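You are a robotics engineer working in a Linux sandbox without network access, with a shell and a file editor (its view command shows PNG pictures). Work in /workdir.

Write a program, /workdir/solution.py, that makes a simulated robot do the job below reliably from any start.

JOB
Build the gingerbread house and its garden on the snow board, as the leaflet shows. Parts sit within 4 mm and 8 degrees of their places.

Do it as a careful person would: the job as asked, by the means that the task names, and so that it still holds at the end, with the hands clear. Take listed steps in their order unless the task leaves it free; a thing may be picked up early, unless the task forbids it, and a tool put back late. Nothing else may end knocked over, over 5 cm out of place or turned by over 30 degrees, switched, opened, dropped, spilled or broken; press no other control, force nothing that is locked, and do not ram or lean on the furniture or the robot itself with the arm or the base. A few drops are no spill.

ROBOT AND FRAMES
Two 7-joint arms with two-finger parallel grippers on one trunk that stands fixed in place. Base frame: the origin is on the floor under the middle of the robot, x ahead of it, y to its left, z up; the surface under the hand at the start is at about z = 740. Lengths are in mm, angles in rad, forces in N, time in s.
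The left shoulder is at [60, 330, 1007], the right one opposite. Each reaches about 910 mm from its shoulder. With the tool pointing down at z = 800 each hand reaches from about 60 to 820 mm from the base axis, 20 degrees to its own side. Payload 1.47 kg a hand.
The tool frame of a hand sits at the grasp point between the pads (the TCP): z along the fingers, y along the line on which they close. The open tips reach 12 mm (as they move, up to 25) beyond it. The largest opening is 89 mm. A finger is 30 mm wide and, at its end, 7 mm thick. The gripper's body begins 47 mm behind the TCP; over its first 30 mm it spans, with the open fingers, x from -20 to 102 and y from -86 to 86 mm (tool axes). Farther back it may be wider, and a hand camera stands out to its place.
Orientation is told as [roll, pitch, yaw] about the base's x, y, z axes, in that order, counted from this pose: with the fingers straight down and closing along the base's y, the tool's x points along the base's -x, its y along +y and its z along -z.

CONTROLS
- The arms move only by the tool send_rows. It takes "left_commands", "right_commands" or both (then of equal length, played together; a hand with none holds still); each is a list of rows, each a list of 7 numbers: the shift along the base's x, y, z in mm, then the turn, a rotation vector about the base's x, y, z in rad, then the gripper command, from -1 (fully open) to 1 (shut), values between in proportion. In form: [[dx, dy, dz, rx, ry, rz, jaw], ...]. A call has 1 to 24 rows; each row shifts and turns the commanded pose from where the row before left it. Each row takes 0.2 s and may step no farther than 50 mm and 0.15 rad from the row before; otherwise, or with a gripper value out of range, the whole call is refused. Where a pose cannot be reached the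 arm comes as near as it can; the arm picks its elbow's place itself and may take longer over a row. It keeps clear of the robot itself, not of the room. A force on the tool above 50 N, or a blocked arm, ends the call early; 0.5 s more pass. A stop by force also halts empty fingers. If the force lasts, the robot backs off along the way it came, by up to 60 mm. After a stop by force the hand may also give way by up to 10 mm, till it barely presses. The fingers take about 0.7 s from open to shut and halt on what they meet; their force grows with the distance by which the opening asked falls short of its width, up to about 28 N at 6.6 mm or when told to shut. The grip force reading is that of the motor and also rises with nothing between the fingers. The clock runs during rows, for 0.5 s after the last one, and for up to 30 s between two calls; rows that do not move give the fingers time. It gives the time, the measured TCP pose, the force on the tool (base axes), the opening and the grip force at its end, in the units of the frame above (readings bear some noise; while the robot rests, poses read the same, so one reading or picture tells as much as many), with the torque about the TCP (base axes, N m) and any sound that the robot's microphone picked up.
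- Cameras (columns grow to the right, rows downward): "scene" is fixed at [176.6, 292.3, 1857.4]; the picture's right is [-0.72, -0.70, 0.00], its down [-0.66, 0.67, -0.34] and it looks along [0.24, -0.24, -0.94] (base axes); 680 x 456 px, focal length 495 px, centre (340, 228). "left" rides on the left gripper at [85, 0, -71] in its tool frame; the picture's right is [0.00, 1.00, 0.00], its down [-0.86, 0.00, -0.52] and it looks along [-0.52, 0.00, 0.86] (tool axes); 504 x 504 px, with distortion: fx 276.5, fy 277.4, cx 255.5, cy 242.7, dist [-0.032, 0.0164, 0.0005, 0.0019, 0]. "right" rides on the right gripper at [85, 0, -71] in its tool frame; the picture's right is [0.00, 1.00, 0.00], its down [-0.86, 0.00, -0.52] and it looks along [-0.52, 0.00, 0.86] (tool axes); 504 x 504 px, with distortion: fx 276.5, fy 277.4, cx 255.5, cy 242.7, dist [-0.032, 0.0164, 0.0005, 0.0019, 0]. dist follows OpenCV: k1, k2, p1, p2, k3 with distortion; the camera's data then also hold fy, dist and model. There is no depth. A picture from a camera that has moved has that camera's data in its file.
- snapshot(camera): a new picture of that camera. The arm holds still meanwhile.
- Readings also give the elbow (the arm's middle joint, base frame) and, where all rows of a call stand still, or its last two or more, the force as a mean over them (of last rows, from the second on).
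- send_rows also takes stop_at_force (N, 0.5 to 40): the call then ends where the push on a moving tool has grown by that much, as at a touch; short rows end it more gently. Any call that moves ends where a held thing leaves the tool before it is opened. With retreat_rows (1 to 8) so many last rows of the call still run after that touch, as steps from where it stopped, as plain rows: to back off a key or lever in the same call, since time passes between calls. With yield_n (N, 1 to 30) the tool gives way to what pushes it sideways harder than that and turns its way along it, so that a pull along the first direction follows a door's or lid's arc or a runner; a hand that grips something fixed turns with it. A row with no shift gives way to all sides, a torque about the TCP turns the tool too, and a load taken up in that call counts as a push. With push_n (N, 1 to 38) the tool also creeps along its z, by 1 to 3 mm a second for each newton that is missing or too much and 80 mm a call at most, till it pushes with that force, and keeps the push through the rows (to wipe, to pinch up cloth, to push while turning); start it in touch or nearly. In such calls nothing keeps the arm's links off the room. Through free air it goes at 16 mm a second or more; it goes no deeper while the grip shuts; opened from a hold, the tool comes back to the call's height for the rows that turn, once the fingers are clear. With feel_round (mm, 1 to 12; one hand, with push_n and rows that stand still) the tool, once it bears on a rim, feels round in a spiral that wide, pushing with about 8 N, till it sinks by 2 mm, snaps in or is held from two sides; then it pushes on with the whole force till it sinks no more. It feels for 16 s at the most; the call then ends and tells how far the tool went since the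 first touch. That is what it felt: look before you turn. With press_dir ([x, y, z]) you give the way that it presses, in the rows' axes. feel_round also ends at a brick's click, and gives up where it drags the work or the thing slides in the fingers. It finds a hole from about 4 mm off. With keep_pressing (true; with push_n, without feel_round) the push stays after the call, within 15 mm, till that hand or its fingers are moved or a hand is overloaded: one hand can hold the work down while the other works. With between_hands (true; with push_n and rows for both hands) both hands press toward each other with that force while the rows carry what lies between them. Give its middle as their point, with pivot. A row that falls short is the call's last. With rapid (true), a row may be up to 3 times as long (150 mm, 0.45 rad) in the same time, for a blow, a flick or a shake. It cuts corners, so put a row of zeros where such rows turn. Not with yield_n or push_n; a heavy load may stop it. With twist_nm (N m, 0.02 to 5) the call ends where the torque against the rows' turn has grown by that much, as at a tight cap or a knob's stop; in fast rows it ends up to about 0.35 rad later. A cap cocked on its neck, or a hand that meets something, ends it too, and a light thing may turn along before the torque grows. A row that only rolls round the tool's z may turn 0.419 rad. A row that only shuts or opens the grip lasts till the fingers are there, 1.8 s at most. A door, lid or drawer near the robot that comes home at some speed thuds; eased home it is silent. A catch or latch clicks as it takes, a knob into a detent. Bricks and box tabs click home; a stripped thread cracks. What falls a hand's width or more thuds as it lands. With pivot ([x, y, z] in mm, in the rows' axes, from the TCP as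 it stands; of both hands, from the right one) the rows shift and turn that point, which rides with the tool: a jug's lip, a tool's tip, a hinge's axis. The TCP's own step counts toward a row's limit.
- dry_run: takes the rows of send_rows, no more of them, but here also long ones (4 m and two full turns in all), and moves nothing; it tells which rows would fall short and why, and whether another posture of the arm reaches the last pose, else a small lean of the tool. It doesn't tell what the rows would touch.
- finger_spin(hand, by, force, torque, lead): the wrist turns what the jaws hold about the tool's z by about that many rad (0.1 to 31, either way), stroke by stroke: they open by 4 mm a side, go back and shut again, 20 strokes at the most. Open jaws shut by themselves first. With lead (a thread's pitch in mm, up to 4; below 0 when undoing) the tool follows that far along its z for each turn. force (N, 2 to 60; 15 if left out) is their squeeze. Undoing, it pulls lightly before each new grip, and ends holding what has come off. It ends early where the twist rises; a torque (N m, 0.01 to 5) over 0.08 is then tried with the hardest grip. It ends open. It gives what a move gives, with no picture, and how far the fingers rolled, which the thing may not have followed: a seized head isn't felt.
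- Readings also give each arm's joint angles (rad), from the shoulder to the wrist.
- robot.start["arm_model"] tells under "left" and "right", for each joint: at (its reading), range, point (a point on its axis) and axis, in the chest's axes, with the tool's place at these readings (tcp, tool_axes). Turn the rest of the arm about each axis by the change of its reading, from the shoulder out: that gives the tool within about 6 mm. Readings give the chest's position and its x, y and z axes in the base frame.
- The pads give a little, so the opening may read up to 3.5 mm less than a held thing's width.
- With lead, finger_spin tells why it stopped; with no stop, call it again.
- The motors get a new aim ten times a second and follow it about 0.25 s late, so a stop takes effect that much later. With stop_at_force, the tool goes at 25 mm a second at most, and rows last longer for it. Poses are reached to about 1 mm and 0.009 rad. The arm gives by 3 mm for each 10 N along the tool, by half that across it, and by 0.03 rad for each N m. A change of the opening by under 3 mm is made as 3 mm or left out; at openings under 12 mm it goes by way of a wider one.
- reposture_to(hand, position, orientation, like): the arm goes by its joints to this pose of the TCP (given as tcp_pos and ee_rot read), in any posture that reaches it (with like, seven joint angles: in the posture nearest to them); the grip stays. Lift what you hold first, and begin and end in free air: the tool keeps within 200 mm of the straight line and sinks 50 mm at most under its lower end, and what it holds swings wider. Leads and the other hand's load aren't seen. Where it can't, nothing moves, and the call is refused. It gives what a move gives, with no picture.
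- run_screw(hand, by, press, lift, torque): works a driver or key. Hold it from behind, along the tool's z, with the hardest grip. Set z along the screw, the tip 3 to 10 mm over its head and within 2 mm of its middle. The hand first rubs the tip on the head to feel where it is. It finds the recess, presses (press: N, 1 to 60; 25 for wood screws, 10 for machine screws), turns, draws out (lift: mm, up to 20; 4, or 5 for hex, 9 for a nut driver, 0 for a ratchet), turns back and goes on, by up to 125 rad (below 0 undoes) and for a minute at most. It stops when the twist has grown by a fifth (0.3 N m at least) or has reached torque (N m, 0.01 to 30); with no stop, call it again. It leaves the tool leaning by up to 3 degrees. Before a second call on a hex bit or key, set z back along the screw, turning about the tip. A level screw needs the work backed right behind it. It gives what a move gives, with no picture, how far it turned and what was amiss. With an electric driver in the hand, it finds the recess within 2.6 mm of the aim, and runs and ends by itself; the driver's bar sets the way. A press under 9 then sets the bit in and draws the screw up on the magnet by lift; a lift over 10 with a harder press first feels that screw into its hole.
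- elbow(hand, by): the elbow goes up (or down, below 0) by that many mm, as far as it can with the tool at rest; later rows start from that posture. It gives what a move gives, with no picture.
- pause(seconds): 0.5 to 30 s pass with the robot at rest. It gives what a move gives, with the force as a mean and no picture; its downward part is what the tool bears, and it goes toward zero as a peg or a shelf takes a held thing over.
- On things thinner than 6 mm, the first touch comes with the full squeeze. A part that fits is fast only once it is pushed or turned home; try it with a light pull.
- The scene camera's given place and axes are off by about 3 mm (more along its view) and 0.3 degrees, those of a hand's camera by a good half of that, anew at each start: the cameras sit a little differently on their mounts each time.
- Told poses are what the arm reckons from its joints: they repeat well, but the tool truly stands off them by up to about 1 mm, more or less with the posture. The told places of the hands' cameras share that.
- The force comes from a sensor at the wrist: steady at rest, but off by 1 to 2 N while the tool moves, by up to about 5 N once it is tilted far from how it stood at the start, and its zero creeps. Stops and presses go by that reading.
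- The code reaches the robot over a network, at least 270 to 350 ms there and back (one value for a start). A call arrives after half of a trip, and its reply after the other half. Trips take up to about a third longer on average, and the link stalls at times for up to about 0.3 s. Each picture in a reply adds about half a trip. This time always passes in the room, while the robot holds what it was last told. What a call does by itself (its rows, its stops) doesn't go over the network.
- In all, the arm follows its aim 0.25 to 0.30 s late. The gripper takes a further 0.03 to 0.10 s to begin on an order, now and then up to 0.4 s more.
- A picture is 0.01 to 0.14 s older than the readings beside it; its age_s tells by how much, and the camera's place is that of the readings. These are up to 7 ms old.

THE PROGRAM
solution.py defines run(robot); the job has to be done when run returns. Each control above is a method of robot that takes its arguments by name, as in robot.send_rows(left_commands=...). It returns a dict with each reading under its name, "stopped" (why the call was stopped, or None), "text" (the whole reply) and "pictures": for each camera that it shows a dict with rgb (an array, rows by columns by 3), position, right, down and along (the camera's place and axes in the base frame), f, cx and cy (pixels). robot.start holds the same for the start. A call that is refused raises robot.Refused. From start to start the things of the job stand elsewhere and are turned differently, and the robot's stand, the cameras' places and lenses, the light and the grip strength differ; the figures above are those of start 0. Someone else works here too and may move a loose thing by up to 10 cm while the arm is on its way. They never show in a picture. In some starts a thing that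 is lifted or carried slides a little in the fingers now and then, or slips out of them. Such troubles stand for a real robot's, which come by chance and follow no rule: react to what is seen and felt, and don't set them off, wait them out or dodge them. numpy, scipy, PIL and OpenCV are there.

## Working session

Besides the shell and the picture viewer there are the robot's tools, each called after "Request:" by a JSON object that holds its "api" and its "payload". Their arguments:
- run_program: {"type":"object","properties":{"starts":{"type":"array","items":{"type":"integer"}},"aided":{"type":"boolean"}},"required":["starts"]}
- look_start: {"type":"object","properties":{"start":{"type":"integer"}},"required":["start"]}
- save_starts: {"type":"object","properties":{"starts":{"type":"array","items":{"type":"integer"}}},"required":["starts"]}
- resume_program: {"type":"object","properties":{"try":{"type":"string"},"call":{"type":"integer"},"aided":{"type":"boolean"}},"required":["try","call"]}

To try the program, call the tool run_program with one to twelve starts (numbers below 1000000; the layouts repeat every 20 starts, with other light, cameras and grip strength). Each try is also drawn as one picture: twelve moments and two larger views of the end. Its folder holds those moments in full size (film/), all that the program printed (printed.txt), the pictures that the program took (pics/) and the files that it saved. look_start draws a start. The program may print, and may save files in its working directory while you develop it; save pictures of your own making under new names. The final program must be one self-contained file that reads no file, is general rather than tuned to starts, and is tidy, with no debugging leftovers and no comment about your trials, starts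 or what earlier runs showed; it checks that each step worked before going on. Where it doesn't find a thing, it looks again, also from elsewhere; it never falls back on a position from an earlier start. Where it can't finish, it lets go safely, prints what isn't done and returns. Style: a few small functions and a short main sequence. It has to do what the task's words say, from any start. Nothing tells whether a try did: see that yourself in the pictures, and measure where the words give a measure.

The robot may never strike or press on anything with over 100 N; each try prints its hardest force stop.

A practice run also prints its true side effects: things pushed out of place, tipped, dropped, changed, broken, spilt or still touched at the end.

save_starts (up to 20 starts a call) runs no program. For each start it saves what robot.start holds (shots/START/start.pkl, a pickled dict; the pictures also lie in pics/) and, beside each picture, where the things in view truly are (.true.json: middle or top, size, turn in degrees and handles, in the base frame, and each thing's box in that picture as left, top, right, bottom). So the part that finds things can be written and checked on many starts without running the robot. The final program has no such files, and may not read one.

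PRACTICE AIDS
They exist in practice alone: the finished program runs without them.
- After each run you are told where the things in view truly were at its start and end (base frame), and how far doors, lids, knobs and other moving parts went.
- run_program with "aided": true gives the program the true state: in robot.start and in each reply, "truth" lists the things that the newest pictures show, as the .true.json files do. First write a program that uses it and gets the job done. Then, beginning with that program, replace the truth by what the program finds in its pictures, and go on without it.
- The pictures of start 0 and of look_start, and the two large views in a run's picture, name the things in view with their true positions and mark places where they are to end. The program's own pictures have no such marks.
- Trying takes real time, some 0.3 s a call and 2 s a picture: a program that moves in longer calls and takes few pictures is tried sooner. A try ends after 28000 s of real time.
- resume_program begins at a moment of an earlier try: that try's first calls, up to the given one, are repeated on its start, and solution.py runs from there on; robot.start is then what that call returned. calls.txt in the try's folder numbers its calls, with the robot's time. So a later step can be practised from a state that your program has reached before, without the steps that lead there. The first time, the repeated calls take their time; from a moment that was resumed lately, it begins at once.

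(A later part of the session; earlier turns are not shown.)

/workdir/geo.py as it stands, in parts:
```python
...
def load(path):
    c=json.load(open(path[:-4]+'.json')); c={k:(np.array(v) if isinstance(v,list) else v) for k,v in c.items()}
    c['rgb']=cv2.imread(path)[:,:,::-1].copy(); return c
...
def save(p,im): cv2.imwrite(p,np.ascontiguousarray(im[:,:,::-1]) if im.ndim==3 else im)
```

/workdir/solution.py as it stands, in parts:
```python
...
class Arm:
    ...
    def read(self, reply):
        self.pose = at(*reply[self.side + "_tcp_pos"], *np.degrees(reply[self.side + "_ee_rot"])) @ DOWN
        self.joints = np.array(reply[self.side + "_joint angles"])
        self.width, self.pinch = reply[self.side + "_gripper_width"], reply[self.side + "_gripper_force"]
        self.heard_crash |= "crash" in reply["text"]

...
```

View /workdir/tmp/end_check2.png

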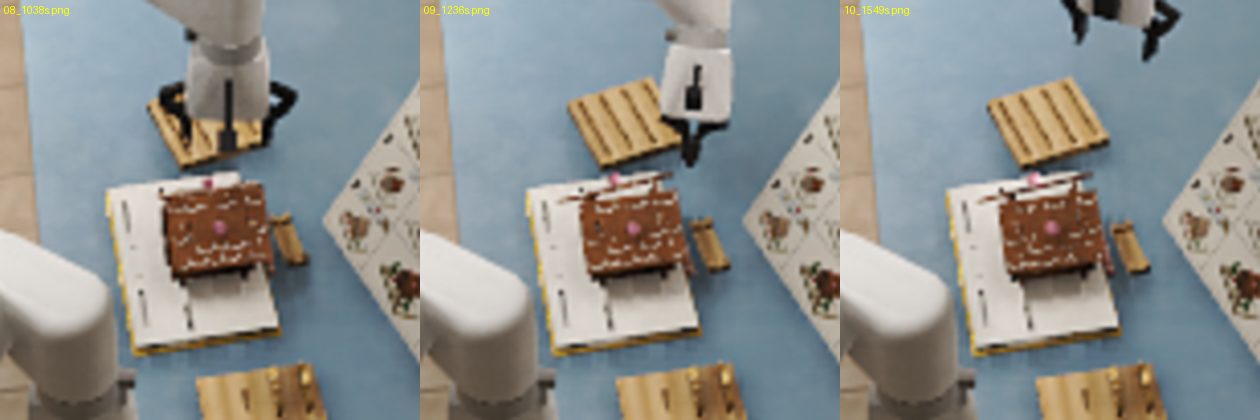

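```bash
cd /workdir; python3 - <<'E'
from PIL import Image, ImageDraw
names=['415','420','425','438','443','449']
o=Image.new('RGB',(1512,1008))
for i,n in enumerate(names):
    im=Image.open(f'runs/035_start313/pics/{n}_left.png').convert('RGB')
    ImageDraw.Draw(im).text((4,4),n,fill=(255,255,0))
    o.paste(im,((i%3)*504,(i//3)*504))
o.save('tmp/end_check3.png')
E
sed -n 1178,1580p solution.py
```

```text
def best(results):
    return max(results, key=lambda result: result[0])


def cheapest(options):
    return min(options, key=lambda option: option[0])


# ---------------------------------------------------------------- building

class Builder:
    """Carries the parts to the board."""

    def __init__(self, robot):
        self.arms, self.scene = [Arm(robot, "left"), Arm(robot, "right")], Scene()
        self.turns, self.setbacks, self.tries = cycle([30, 150, 270, 70, 190, 310, 110, 230, 350]), Counter(), 0

    def use(self, arm):
        for other in self.arms:
            if other is not arm:
                other.park()

    def overview(self, arm, pose):
        self.use(arm)
        if all(part.base is not arm for part in self.scene.parts):
            arm.set_width(89)
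        arm.travel(pose @ DOWN)
        return arm.look()

    def survey(self):
        """Finds what is missing on the table, from further places if need be."""
        for x, y in ((375, 170), (500, 330), (300, 100)):
            views = [self.overview(arm, at(x, y * arm.sign, 1180, yaw=12 * arm.sign)) for arm in self.arms[::-1]]
            self.scene.table |= table_in(views)
            for thing in self.scene.things:
                if not thing.found:
                    self.scene.find(views, thing, (520, 0), 650)
            if all(thing.found for thing in self.scene.things):
                break

    def look_around(self, part):
        """Searches for a part from three sides of where it was last, open ones first; tells whether it was found."""
        spot, scene = part.middle[:2], self.scene
        part.lose()
        arm, heights, aim = self.arms[int(spot[1] < 0)], relief(scene.known()), np.array([[*spot, BOARD_Z + 15]])
        poses = [arm.viewpoint(spot, next(self.turns)) for _ in range(5)]
        poses.sort(key=lambda pose: not unblocked(heights, aim, (pose @ DOWN @ arm.mount)[:3, 3])[0])
        views = [self.overview(arm, pose) for pose in poses[:3]]
        for base in scene.bases:
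            near = np.hypot(*(base.middle[:2] - spot)) < 200
            if near and not any(scene.confirm(view, base, LOOSE) for view in views):
                base.found = scene.find(views, base, base.middle[:2], 150) or base is not scene.board
        seats = [(scene.board, part.goals[0] @ leaning) for leaning in part.leanings]
        return scene.find(views, part, spot, 250, [*seats, part.home])

    def recover(self, part):
        """Searches for a part that is not where it should be; tells whether it was found."""
        for _ in range(2):
            if self.look_around(part):
                return True
            self.survey()
        return self.look_around(part)

    def in_sight(self, part):
        """Searches for the board and a part, unless their places are known; tells whether they now are."""
        if not self.scene.board.found:
            self.survey()
        return self.scene.board.found and ((part.base or part).found or self.recover(part))

    def cost(self, arm, part, grip, *poses, opening=8, way=lifted):
        """How awkward it is to come from above to a part in this grip at these poses, and to open further there."""
        tools = [pose @ grip.tool for pose in poses]
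        if tools[0][2, 2] > -0.45:
            return np.inf
        strain = arm.posture(tools[0])[1] + arm.posture(lifted(tools[-1], HOVER))[1]
        if strain == np.inf:
            return np.inf
        gap = min(self.scene.clearance(tool, grip.width, opening, way, part) for tool in tools)
        return strain + np.exp(-gap / 3) if gap > 1 else np.inf

    def plan(self, part, source, grips, seats):
        """The cost, arm, grip and seat that suit both ends of a part's way best."""
        options = [(np.inf, None, None, None)]
        for arm in self.arms:
            for grip in grips:
                taking = self.cost(arm, part, grip, source, opening=14, way=withdrawn)
                taking += grip.drawback + self.setbacks[arm, grip] + self.setbacks[arm, part]
                if taking < cheapest(options)[0]:
                    options += [(taking + self.cost(arm, part, grip, *seat.poses()), arm, grip, seat) for seat in seats]
        return cheapest(options)

    def locate(self, arm, thing):
        """Measures a loose thing from where the hand is, searching for it if need be; gives the view if it stayed."""
        expected, view, scene = thing.pose, arm.look(), self.scene
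        if isinstance(thing, Part):
            least = 0.35 if all(thing.sway) else 0.45 if any(thing.sway) else 0.65
            seen = scene.confirm(view, thing, thing.slack, least)
        else:
            seen = scene.confirm(view, thing, CLOSE, 0.7) or scene.confirm(view, thing, LOOSE)
        if not seen and any(thing.sway):
            raise Failure("it is not in its place")
        if seen or scene.find([view], thing, thing.middle[:2], 130):
            return view if max(apart(expected, thing.pose)) < 15 else None
        self.survey()
        if not thing.found:
            raise Failure(f"the {thing.name} is not to be seen")

    def plan_shove(self, part):
        """The cost, arm, direction, start and end of the best push; a direction that was blocked before is shunned."""
        choice, shoves = (np.inf, None, None, None, None), sorted(self.scene.shoves(part), key=lambda shove: shove[0])
        for (drawback, way), touch, arm in product(shoves, touches(), self.arms):
            direction = round(heading(way[0]) / 45)
            cost = drawback + touch.drawback + self.setbacks[part, direction]
            if cost < choice[0]:
                cost += self.cost(arm, part, touch, *way, opening=0)
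                choice = cheapest([choice, (cost, arm, direction, way[0] @ touch.tool, way[-1] @ touch.tool)])
        return choice

    def shove(self, part):
        """Pushes a part that cannot be taken as it is, with the shut fingers."""
        _, arm, direction, start, end = self.plan_shove(part)
        self.tries = 0
        if arm:
            self.setbacks[part, direction] += 2
            self.use(arm)
            arm.set_width(0)
            arm.travel(lifted(start, HOVER))
            if not (arm.feel(start, force=3) or arm.feel(end, step=2.5, force=3)):
                self.setbacks[part, direction] = 0
            arm.move(lifted(arm.pose, HOVER))
        part.lose()

    def approach(self, arm, part, grip):
        """Brings a hand over a part; tells whether the part is seen where the hand expects it."""
        self.use(arm)
        arm.set_width(grip.opening)
        arm.travel(lifted(part.pose @ grip.tool, HOVER))
        view, leans = self.locate(arm, part.base or part), (0, -6, 6) if grip.width < 10 else [0]
        if view and part.base and not self.scene.confirm(view, part, IN_SLOT, 0.35, [at(roll=lean) for lean in leans]):
            raise Failure("it is not in its place")
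        return bool(view)

    def pick(self, arm, part, grip):
        tool = part.pose @ grip.tool
        arm.feel(withdrawn(tool, 45), step=10, force=5)
        if arm.feel(withdrawn(tool, 3), force=3):
            raise Failure("the fingers met something on the way down")
        arm.move(tool)
        if not arm.grip(grip.width, grip.force):
            raise Failure("the fingers missed it")
        if part.solids[0] is CANE:
            self.scene.things.append(Thing("candy stick's rest", [CANE_REST], level(part.pose, RACK_Z)))
            self.scene.things[-1].found = True
        part.base, part.local, part.grip, part.under_way, self.tries = arm, inv(grip.tool), grip, True, 0
        arm.move(lifted(arm.pose, 16), step=4)

    def press(self, arm, part, pose, **options):
        """Moves a held part toward a pose, till it bears with a force that its grip can take."""
        options = {"step": part.grip.force / 9, "force": 1 + part.grip.force / 4.5} | options
        arm.feel(pose @ inv(part.local), **options)
        if not arm.holds:
            raise Failure("it slipped out of the fingers")

    def touch(self, arm, part, seat, aim, depth):
        """Lowers a part gently till it stands, and gives its offset.  A stop above the rim is tried again."""
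        for _ in range(3):
            before = seat.offset(part.pose)[2]
            self.press(arm, part, seat.pose(*aim, -depth), step=0.45, force=1.5, yield_n=1.2)
            offset = seat.offset(part.pose)
            if offset[2] < 1 or before - offset[2] < 0.7:
                break
        return offset

    def back_off(self, arm, part, seat, height):
        arm.move(seat.shifted(arm.pose, 0, 0, height - seat.offset(part.pose)[2]), step=5)

    def hover(self, arm, part, seat):
        """Carries a part over its seat; tells whether the seat's base is seen there."""
        arm.travel(lifted(seat.pose() @ inv(part.local), HOVER))
        view = self.locate(arm, seat.base)
        if view:
            self.scene.check_hold(view, part)
            arm.move(lifted(seat.pose() @ inv(part.local), 35))
        return bool(view)

    def gauge(self, arm, part, seat):
        """Sets a part down beside its hole, to learn where its foot is; tells whether the base has stayed."""
        self.press(arm, part, seat.pose(*seat.beside, 16), step=4, force=2)
        height, view = self.touch(arm, part, seat, seat.beside, 8)[2], arm.look()
        stayed = self.scene.confirm(view, seat.base, CLOSE)
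        part.put(lifted(part.pose, -seat.offset(part.pose)[2]), arm)
        swing = self.scene.check_foot(view, part, seat) if part.grip.width > 10 and seat.base is self.scene.board else 0
        if stayed and (height < -6 or swing > 10):
            raise Failure("it hangs askew in the fingers")
        return stayed

    def find_hole(self, arm, part, seat):
        """Dips a part's tip where the hole is likeliest, till it sinks in."""
        for _ in range(8):
            aim = seat.next_aim()
            arm.move(lifted(arm.pose, 3.5), seat.pose(*aim, 2.5) @ inv(part.local), step=4)
            x, y, z = self.touch(arm, part, seat, aim, 5)
            if z < -2.5:
                return True
            part.put(lifted(part.pose, -np.clip(z, -0.4, 0.4)), arm)
            seat.misses.append((x, y, 0.85))
        return False

    def right_up(self, arm, part, seat):
        """Slides a plate's corner to the end of the slot, and turns the plate upright about it."""
        self.press(arm, part, seat.shifted(part.pose, 7.5 * seat.side, 0, 0.4), step=0.6, force=2.5)
        edge = at(*carry(part.pose @ seat.tip, [0, 0, 4]), yaw=heading(seat.base.pose))
        self.press(arm, part, edge @ at(z=-4) @ inv(seat.tip), step=1.2, yield_n=1.2)

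    def push_home(self, arm, part, seat):
        """Pushes a part down, giving way to what guides it; tells whether it came to its goal."""
        short = seat.offset(part.pose)[2] + seat.depth
        for _ in range(3):
            self.press(arm, part, seat.shifted(part.pose, 0, 0, -short - 5), yield_n=1.2)
            before, short = short, seat.offset(part.pose)[2] + seat.depth
            if short < 1.5 or before - short < 1:
                break
        return short < max(4, 0.3 * seat.depth)

    def slot_in(self, arm, part, seat):
        if not (self.gauge(arm, part, seat) and self.find_hole(arm, part, seat)):
            return False
        if seat.side:
            self.right_up(arm, part, seat)
        return self.push_home(arm, part, seat)

    def lower_in(self, arm, part, seat):
        """Lowers a part onto those that guide it, and tries beside that where it stands on a rim."""
        self.press(arm, part, seat.pose(0, 0, 12), step=3, force=2)
        view = arm.look()
        if not self.scene.confirm(view, seat.base, CLOSE):
            return False
        self.scene.check_hold(view, part)
        for _ in range(8):
            aim, height = seat.next_aim(), seat.offset(part.pose)[2]
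            self.press(arm, part, seat.pose(*aim, height), step=0.6, force=2)
            if height > 0:
                self.touch(arm, part, seat, aim, 1)
            if self.push_home(arm, part, seat):
                return True
            seat.misses.append((*aim, 0.85))
            self.back_off(arm, part, seat, seat.offset(part.pose)[2] + 3)
        return False

    def release(self, arm, part, base):
        part.put(part.pose, base)
        part.under_way = False
        arm.set_width(arm.width + 9)
        arm.move(arm.pose @ at(z=-30) if part.solids[0] is ROOF else lifted(arm.pose, 30), step=10)
        arm.move(lifted(arm.pose, 40))

    def set_down(self, arm, part, seat):
        """Lays a held part on the table, or fits it into its seat."""
        if seat.base is None:
            arm.travel(lifted(seat.goal @ inv(part.local), 40))
            self.press(arm, part, lifted(seat.goal, 12), step=4, force=2)
            self.press(arm, part, lifted(seat.goal, -3), step=0.8, force=2)
            return self.release(arm, part, None)
        for _ in range(4):
            if self.hover(arm, part, seat):
                if (self.slot_in if seat.in_hole else self.lower_in)(arm, part, seat):
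                    return self.release(arm, part, seat.base)
                self.back_off(arm, part, seat, 14)
                seat.misses = [(x, y, 0.7 * certainty) for x, y, certainty in seat.misses]
        raise Failure("it does not go in")

    def table_seats(self, part, stance):
        stance = at(*-carry(stance, part.solids[0].middle)[:2]) @ stance
        return [Seat(part, None, at(*spot, yaw=yaw) @ stance)
                for spot in self.scene.free_spots(part) for yaw in range(0, 360, 45)]

    def put_back(self, arm, part, source):
        """Frees the hand of a part: into the slot that it came from, or else onto a free place of the table."""
        with suppress(OutOfReach):
            arm.move(lifted(arm.pose, 15), step=5)
        seats = [source] if source.base else self.table_seats(part, part.lying)
        cost, seat = cheapest((self.cost(arm, part, part.grip, *seat.poses()), seat) for seat in seats)
        if cost < np.inf:
            self.set_down(arm, part, seat)

    def transfer(self, part, grips, seats):
        """Takes a part to one of the seats, unless it turns out to have been moved or has to be pushed free first."""
        _, arm, grip, seat = self.plan(part, part.pose, grips, seats)
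        self.tries += 1
        if part.base is None and self.tries > (1 if arm is None else 3):
            return self.shove(part)
        if arm is None:
            part.under_way = False
            raise Failure("no grip reaches both its place and its goal")
        try:
            if self.approach(arm, part, grip):
                source = Seat(part, part.base, part.local)
                self.pick(arm, part, grip)
                self.set_down(arm, part, seat)
                self.check(arm, part, seat)
        except Failure as trouble:
            self.setbacks[arm, grip] += 0.7
            self.setbacks[arm, part] += isinstance(trouble, OutOfReach)
            if part.base is arm and arm.holds:
                self.put_back(arm, part, source)
            raise

    def check(self, arm, part, seat):
        """Looks whether a part has stayed where it was put."""
        part.local = seat.goal
        if seat.base:
            view = arm.look()
            self.scene.confirm(view, seat.base, CLOSE)
            if not self.scene.confirm(view, part, ON_BOARD, 0.3, part.leanings):
                part.lose()

    def stages(self, part):
        """Grips and seats for a part: first its goal, then places that are ever further from that."""
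        grips, board = part.grips + part.turning_grips, self.scene.board
        yield part.grips, [Seat(part, board, goal) for goal in part.goals]
        if part.solids[0] in SPANS:
            steady = [grip for grip in grips if grip.width < 10 or part.solids[0] is not GABLE]
            yield steady, self.table_seats(part, at(z=TABLE_Z))
            yield part.grips, [Seat(part, board, stand) for stand in part.stands]
        yield grips, self.table_seats(part, part.lying)

    def next_stage(self, part):
        """The best stage that a part can be brought to, with those of its seats from which it goes on well."""
        later = []
        for grips, seats in self.stages(part):
            if later:
                costs = [min(self.plan(part, seat.world(seat.goal), *stage)[0] for stage in later) for seat in seats]
                seats = [seat for seat, cost in zip(seats, costs) if cost < min(costs) + 1]
            if self.plan(part, part.pose, grips, seats)[0] < (np.inf if part.base else 5.5):
                break
            later.append((grips, seats[::1 + len(seats) // 12]))
        return grips, seats

    def build(self, part):
        """Builds a part in, beginning anew after a mishap; tells whether it is at its goal."""
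        for _ in range(20):
            try:
                if not self.in_sight(part):
                    return False
                if not self.scene.is_built(part):
                    self.transfer(part, *self.next_stage(part))
            except Failure as trouble:
                print(f"Trouble with the {part.name}: {trouble}")
                self.let_go(part)
                if any(arm.heard_crash for arm in self.arms):
                    print(f"The {part.name} seems to be broken")
                    return False
            if self.scene.is_built(part):
                return True
        return False

    def let_go(self, part):
        """Sets a part down right where it is, if a hand still holds it, and takes the hands up."""
        for arm in self.arms:
            with suppress(Failure):
                if part.base is arm and arm.holds:
                    arm.feel(lifted(arm.pose, TABLE_Z - arm.pose[2, 3]), step=3)
            with suppress(Failure):
                if arm.pose[2, 3] < 1000:
                    arm.set_width(arm.width + 9)
                    arm.feel(lifted(arm.pose, 70), force=10)
        part.lose()


def run(robot):
    builder = Builder(robot)
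    with suppress(Failure):
        builder.survey()
    builder.scene.allot_roofs()
    parts = builder.scene.parts
    for index, part in enumerate(parts):
        if not builder.build(part):
            print("Not built in:", ", ".join(left.name for left in parts[index:]))
            break
    for arm in builder.arms:
        with suppress(Failure):
            arm.park()
```

View /workdir/tmp/end_check3.png

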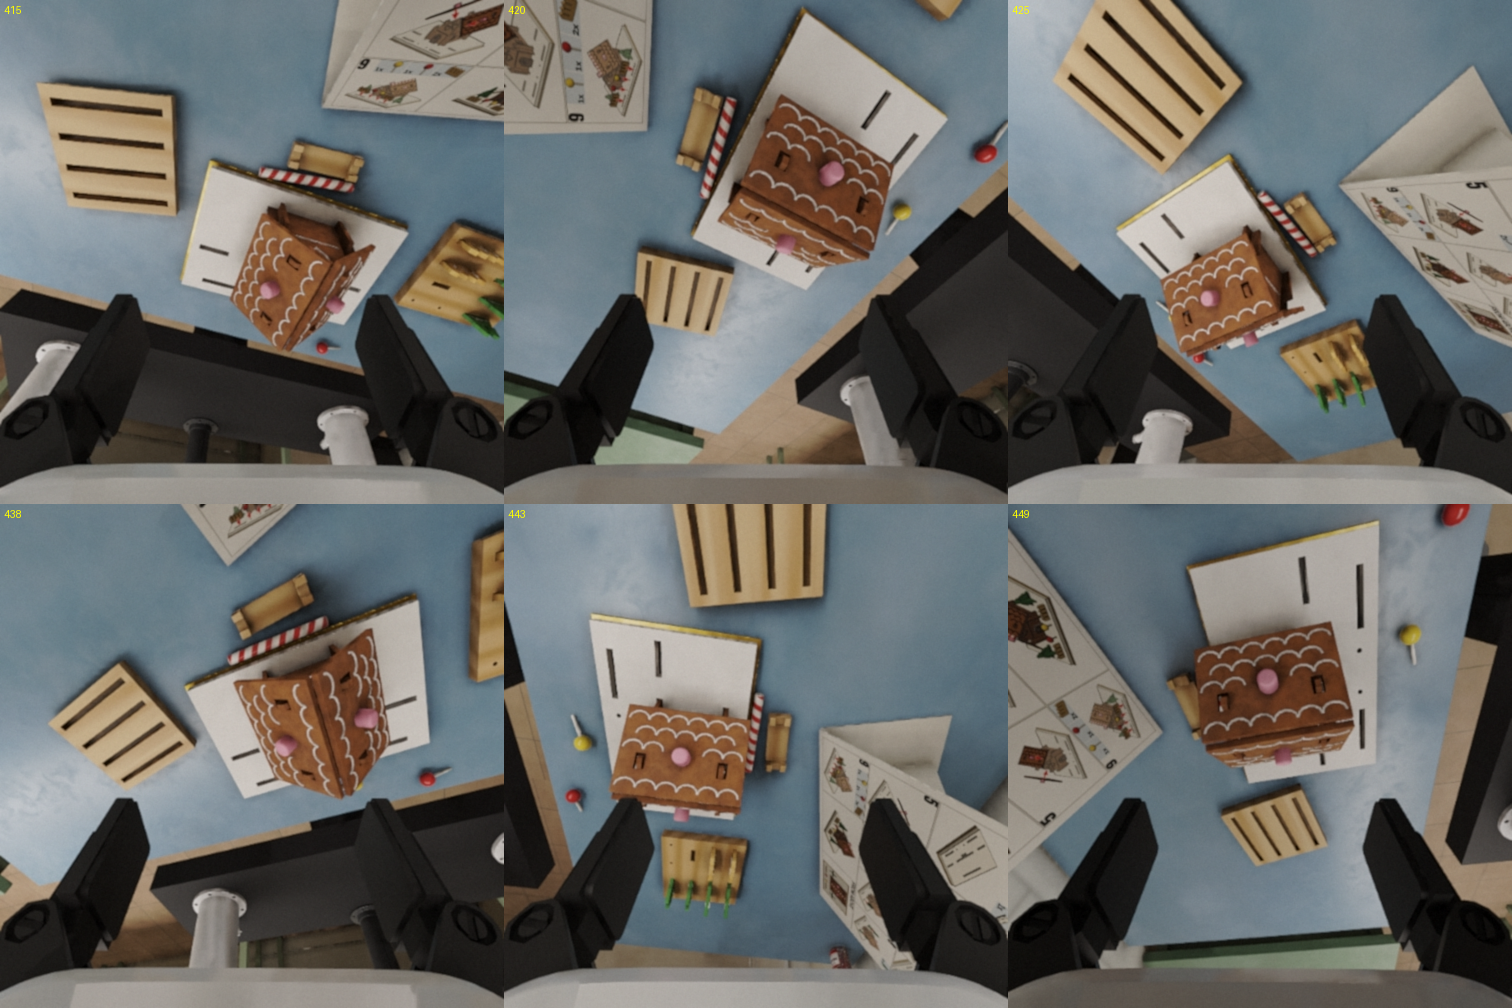

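```bash
cd /workdir; python3 - <<'E'
from PIL import Image, ImageDraw
import json
names=['455','460','465','479','484','489']
o=Image.new('RGB',(1512,1008))
for i,n in enumerate(names):
    im=Image.open(f'runs/035_start313/pics/{n}_left.png').convert('RGB')
    ImageDraw.Draw(im).text((4,4),n,fill=(255,255,0))
    o.paste(im,((i%3)*504,(i//3)*504))
    try:
        j=json.load(open(f'runs/035_start313/pics/{n}_left.json')); print(n,{k:j[k] for k in j if k in('position','t','along')})
    except Exception as e: print(e)
o.save('tmp/end_check4.png')
E
sed -n 556,745p solution.py
```

```text
455 {'position': [582.3, -71.1, 1111.8], 'along': [-0.2579, 0.4466, -0.8568]}
460 {'position': [649.6, 209.0, 1111.2], 'along': [-0.2575, -0.4503, -0.8549]}
465 {'position': [435.5, 153.6, 1110.2], 'along': [0.3974, -0.3352, -0.8543]}
479 {'position': [652.6, 24.1, 1111.1], 'along': [-0.4888, 0.1728, -0.8551]}
484 {'position': [552.1, 219.4, 1111.4], 'along': [0.0848, -0.5059, -0.8584]}
489 {'position': [676.3, 133.8, 1110.9], 'along': [-0.4854, -0.1795, -0.8556]}
class Arm:
    """One arm with its hand and camera: what it reads, where it can reach, and its moves."""

    def __init__(self, robot, side):
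        self.robot, self.side, self.sign = robot, side, 1 if side == "left" else -1
        start, model = robot.start, robot.start["arm_model"][side]
        chest, self.tool = at(*start["chest position"]), at(*model["tcp"])
        chest[:3, :3], self.tool[:3, :3] = np.transpose(start["chest axes"]), np.transpose(model["tool_axes"])
        self.tool = chest @ self.tool
        self.points, self.axes = carry(chest, model["point"]), model["axis"] @ chest[:3, :3].T
        self.zero, self.limits = np.array(model["at"]), np.transpose(model["range"])
        self.jaw, self.gains, self.trust, self.heard_crash = -1.0, 1.0, 0.0, False
        self.read(start)
        self.mount = inv(self.pose) @ told_pose(start["pictures"][side])

    def ask(self, control, **arguments):
        try:
            return getattr(self.robot, control)(**arguments)
        except self.robot.Refused as refusal:
            raise OutOfReach(f"{control} was refused for the {self.side} arm: {refusal}") from refusal

    def read(self, reply):
        self.pose = at(*reply[self.side + "_tcp_pos"], *np.degrees(reply[self.side + "_ee_rot"])) @ DOWN
        self.joints = np.array(reply[self.side + "_joint angles"])
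        self.width, self.pinch = reply[self.side + "_gripper_width"], reply[self.side + "_gripper_force"]
        self.heard_crash |= "crash" in reply["text"]

    @property
    def holds(self):
        return self.pinch > 1.2 and self.width > 3

    def calibrate(self, picture):
        self.gains = white_balance(picture["rgb"])
        mount, share = camera_mount(View(picture, self.gains, self.pose @ self.mount), self.pose)
        if share > self.trust:
            self.mount, self.trust = mount, share

    def look(self):
        self.read(self.ask("pause", seconds=0.5))
        picture = self.ask("snapshot", camera=self.side)["pictures"][self.side]
        if self.width > 88:
            self.calibrate(picture)
        view = View(picture, self.gains, self.pose @ self.mount)
        view.hand = hand_solid(self.width), self.pose
        return view

    def forward(self, joints):
        """The tool's pose at these joint angles, and how it moves with each of them."""
        pose, points, axes = np.eye(4), [], []
        for point, axis, angle in zip(self.points, self.axes, joints - self.zero):
            points.append(carry(pose, point))
            axes.append(pose[:3, :3] @ axis)
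            turn = from_vector(np.r_[point, axis * angle])
            turn[:3, 3] -= turn[:3, :3] @ point
            pose = pose @ turn
        pose = pose @ self.tool
        return pose, np.c_[np.cross(axes, pose[:3, 3] - points), axes].T

    def posture(self, tool):
        """Joint angles that reach a pose with the elbow up, and their strain (infinite out of reach)."""
        x, y = (tool[:3, 3] - self.points[0])[:2]
        joints = np.array([np.arctan2(y, x) * self.axes[0, 2], 0.3, 0, 1.8, 0, 0.9, 0])
        scale, pull = np.array([0.005] * 3 + [1] * 3), np.array([0, 0, 2, 0, 1, 0, 0]) * 1e-3
        joints[6] = between(self.forward(joints)[0], tool)[5] * np.sign(self.forward(joints)[1][5, 6])
        for _ in range(30):
            pose, slopes = self.forward(joints)
            error, slopes = between(pose, tool) * scale, slopes * scale[:, None]
            step = np.linalg.solve(slopes.T @ slopes + np.diag(pull + 2e-3), slopes.T @ error - pull * joints)
            joints += step / max(1, np.abs(step).max() / 0.5)
            if np.abs(step).max() < 0.004:
                break
        joints[6] = (joints[6] + np.pi) % (2 * np.pi) - np.pi
        margins = np.r_[joints - self.limits[0], self.limits[1] - joints, joints[3] - 0.75]
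        if np.abs(error).max() > 0.012 or margins.min() < 0:
            return joints, np.inf
        awkward = joints[2] ** 2 + joints[4] ** 2 + joints[0] ** 2 + 5 * np.exp(-abs(joints[5]) / 0.2)
        across = -self.sign * carry(tool, [0, 0, -WRIST])[1]
        return joints, np.exp(-margins / 0.15).sum() + 0.1 * awkward + np.exp((across - 260) / 30)

    def ceiling(self, pose):
        """How high the tool can go over this place, turned as it is."""
        wrist = carry(pose, [0, 0, -WRIST]) - self.points[0]
        return pose[2, 3] - wrist[2] + np.sqrt(max(0.0, 615 ** 2 - (np.hypot(*wrist[:2]) - 76) ** 2))

    def viewpoint(self, spot, turn):
        """A place and heading from which the camera sees a spot aslant, turned that far from looking outward."""
        shoulder = self.points[0, :2]
        x, y = spot - shoulder
        pose = at(*spot, TRAVEL_Z, yaw=np.degrees(np.arctan2(y, x)) + turn * self.sign) @ at(-110)
        reach = np.hypot(*(pose[:2, 3] - shoulder))
        pose[:2, 3] = shoulder + (pose[:2, 3] - shoulder) * np.clip(reach, 300, 580) / reach
        return pose

    def rows(self, path, step):
        """Rows along a path; they are short where it leads down among the things."""
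        rows = []
        for a, b in zip([self.pose, *path], path):
            change = between(a, b)
            length = min(step, 20) if change[2] < -10 and b[2, 3] < 980 else step
            count = int(np.ceil(max(np.linalg.norm(change[:3]) / length, np.linalg.norm(change[3:]) / 0.14, 1)))
            rows += [[*map(float, change / count), self.jaw]] * count
        return rows

    def send(self, rows, **options):
        """Plays rows; tells why they were stopped, if they were."""
        for first in range(0, len(rows), 24):
            reply = self.ask("send_rows", **{self.side + "_commands": rows[first:first + 24]}, **options)
            self.read(reply)
            if reply["stopped"]:
                return reply["stopped"]
            if "out of reach" in reply["text"]:
                raise OutOfReach(f"the {self.side} arm does not get there")

    def move(self, *path, step=45):
        stopped = self.send(self.rows(path, step) + [[0, 0, 0, 0, 0, 0, self.jaw]] * 2)
        if stopped:
            raise Failure(stopped)
        gap, angle = apart(self.pose, path[-1])
        if gap > 8 or angle > 3:
            raise OutOfReach(f"the {self.side} arm fell short by {gap:.0f} mm and {angle:.0f} degrees")

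    def feel(self, goal, step=5, force=2, **options):
        """Moves till the hand touches something; tells whether it did."""
        stopped = self.send(self.rows([goal], step), stop_at_force=force, **options)
        if stopped and "force" not in stopped:
            raise Failure(stopped)
        return bool(stopped)

    def set_width(self, *widths):
        for width in widths:
            self.jaw = float(np.interp(width, JAW_WIDTHS, JAW_COMMANDS))
            self.send([[0, 0, 0, 0, 0, 0, self.jaw]])

    def grip(self, width, force):
        """Closes on a thing of this width, no further than that force needs; tells whether it holds it."""
        for more in (0.8, 1.5, 2.2, 3.0, 3.8):
            self.set_width(width + 4, width - more - force / 4.2)
            if self.pinch > 0.7 * force:
                break
        return self.pinch > 0.4 * force and -5 < self.width - width < 4

    def route(self, goal, joints):
        """A way up, across and down to a pose, along which the hand turns as the joints allow."""
        shares = np.linspace(0, 1, int(2 + min(16, np.abs(joints - self.joints).max() / 0.25)))
        turns = [self.forward(self.joints + s * (joints - self.joints))[0] for s in shares[1:-1]]
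        path = []
        for s, pose in zip(shares, np.array([self.pose, *turns, goal])):
            pose[:3, 3] = self.pose[:3, 3] + s * (goal - self.pose)[:3, 3]
            path.append(lifted(pose, max(0.0, min(TRAVEL_Z, self.ceiling(pose)) - pose[2, 3])))
        return [*path, goal]

    def travel(self, goal):
        """Goes to a pose over the things on the table, in another posture if need be."""
        if np.hypot(*(goal - self.pose)[:2, 3]) < 30 and apart(self.pose, goal)[1] < 20:
            return self.move(goal)
        joints = self.posture(goal)[0]
        path = self.route(goal, joints)
        legs = [[*map(float, between(a, b)), self.jaw] for a, b in zip([self.pose, *path], path)]
        with suppress(OutOfReach):
            if "fall short" not in self.ask("dry_run", **{self.side + "_commands": legs})["text"]:
                return self.move(*path)
            self.move(path[0])
        angles = Rotation.from_matrix((goal @ DOWN)[:3, :3]).as_euler("xyz")
        self.read(self.ask("reposture_to", hand=self.side, position=path[-2][:3, 3].tolist(),
                           orientation=angles.tolist(), like=joints.tolist()))
        self.move(goal)

    def park(self):
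        homes = [at(300, 520 * self.sign, 1100, yaw=yaw * self.sign) @ DOWN for yaw in range(70, 370, 30)]
        if apart(self.pose, homes[0])[0] > 20:
            self.travel(min(homes, key=lambda home: abs(self.posture(home)[0][6] - self.joints[6])))


# ---------------------------------------------------------------- the things of the job

# How far a thing may be from its known pose: mm along and degrees about three axes.
LOOSE, TUMBLED, CLOSE = [8, 8, 0.6, 0.2, 0.2, 5], [5, 5, 3, 4, 4, 5], [1.5, 1.5, 0.6, 0.2, 0.2, 0.6]
IN_SLOT, ON_BOARD, IN_HAND = [1, 0.7, 0.5, 1.5, 0.5, 0.5], [1.5, 2, 2, 3, 0.7, 3], [3, 0.1, 3, 1, 6, 2]
ROUGH = [3, 3, 1, 0.5, 0.5, 1]


# Where a plate can be held by its rim: first a span for the pads' corners, then some for their whole width.
SPANS = {GABLE: [(73, at(z=92)), (73, at(z=102))],
         WALL: [(60, at(x, z=30, pitch=90)) for x in (0, 0, -24, 24)],
         DOOR: [(32, at(z=35)), (32, at(z=36)), (32, at(z=20)), (60, at(z=30, pitch=90))],
         LOWER_TREE: [(45, at(z=32)), (45, at(z=36)), (57.6, at(z=16)), (55, at(z=27.5, pitch=90))],
         UPPER_TREE: [(31, at(z=39.5)), (45, at(z=26)), (57.6, at(z=10)), (68, at(z=34, pitch=90))],
         FENCE: [(64, at(z=31)), (64, at(z=20)), (44, at(z=22, pitch=90))]}
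```

View /workdir/tmp/end_check4.png

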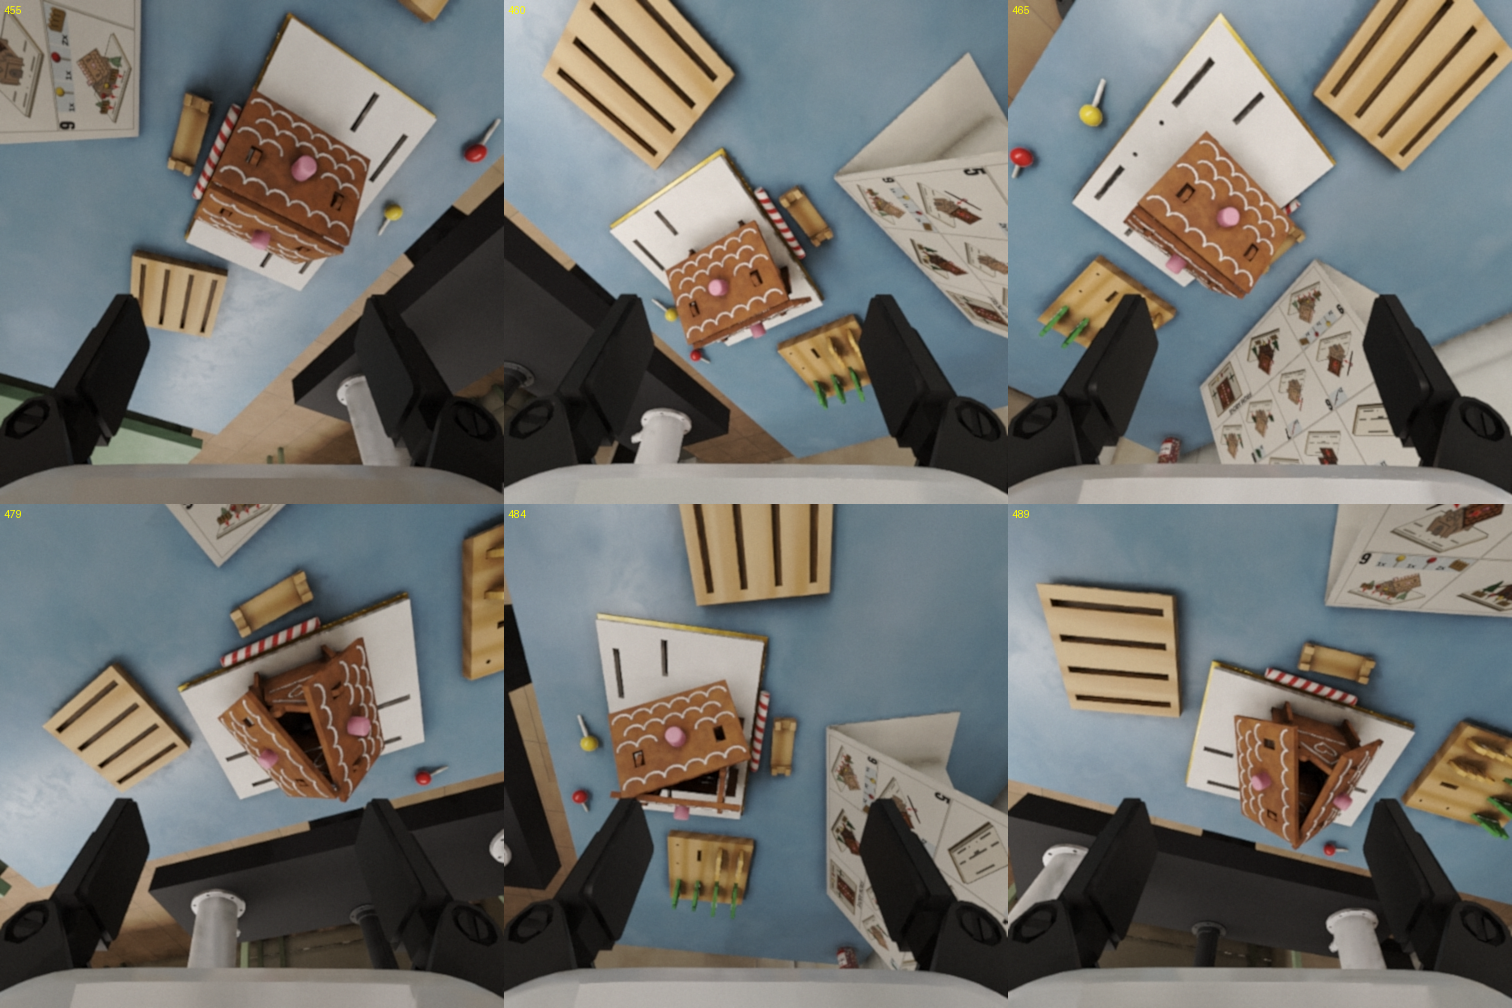

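```bash
cd /workdir; for d in runs/035_start*; do cmp -s solution.py $d/solution.py && echo -n "same " || echo -n "DIFF "; echo "$(basename $d): $(sort $d/printed.txt | uniq -c | cut -c1-130 | tr '\n' '|')"; done; python3 -c "import ast;ast.parse(open('solution.py').read());print('parses')"; grep -n -E "open\(|truth|pickle|DEV|\.save\(" solution.py
```

```text
same 035_start304: 
same 035_start311: 
same 035_start312:       1 Trouble with the roof panel: the fingers missed it|
same 035_start313:       1 Not built in: candy stick, lower tree, lower tree, upper tree, upper tree, fence, fence, red lollipop, yellow lollipop|     10 Trouble with the candy stick: no grip reaches both its place and its goal|      1 Trouble with the candy stick: stopped in row 6 (left hand): the held thing left the tool; the commanded pose is now the me|
same 035_start314:       1 Trouble with the candy stick: stopped in row 4 (left hand): the held thing left the tool; the commanded pose is now the me|      1 Trouble with the roof panel: the fingers missed it|      1 Trouble with the yellow lollipop: stopped in row 15 (right hand): the held thing left the tool; the commanded pose is now |
same 035_start315: 
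same 035_start316:       1 Trouble with the yellow lollipop: reposture_to was refused for the left arm: it found no way there; nothing moved|
same 035_start317:       1 Trouble with the fence: it hangs askew in the fingers|
same 035_start318:       1 Trouble with the red lollipop: no grip reaches both its place and its goal|      1 Trouble with the yellow lollipop: stopped in row 5 (right hand): the held thing left the tool; the commanded pose is now t|
same 035_start319: 
same 035_start320: 
same 035_start321: 
parses
```

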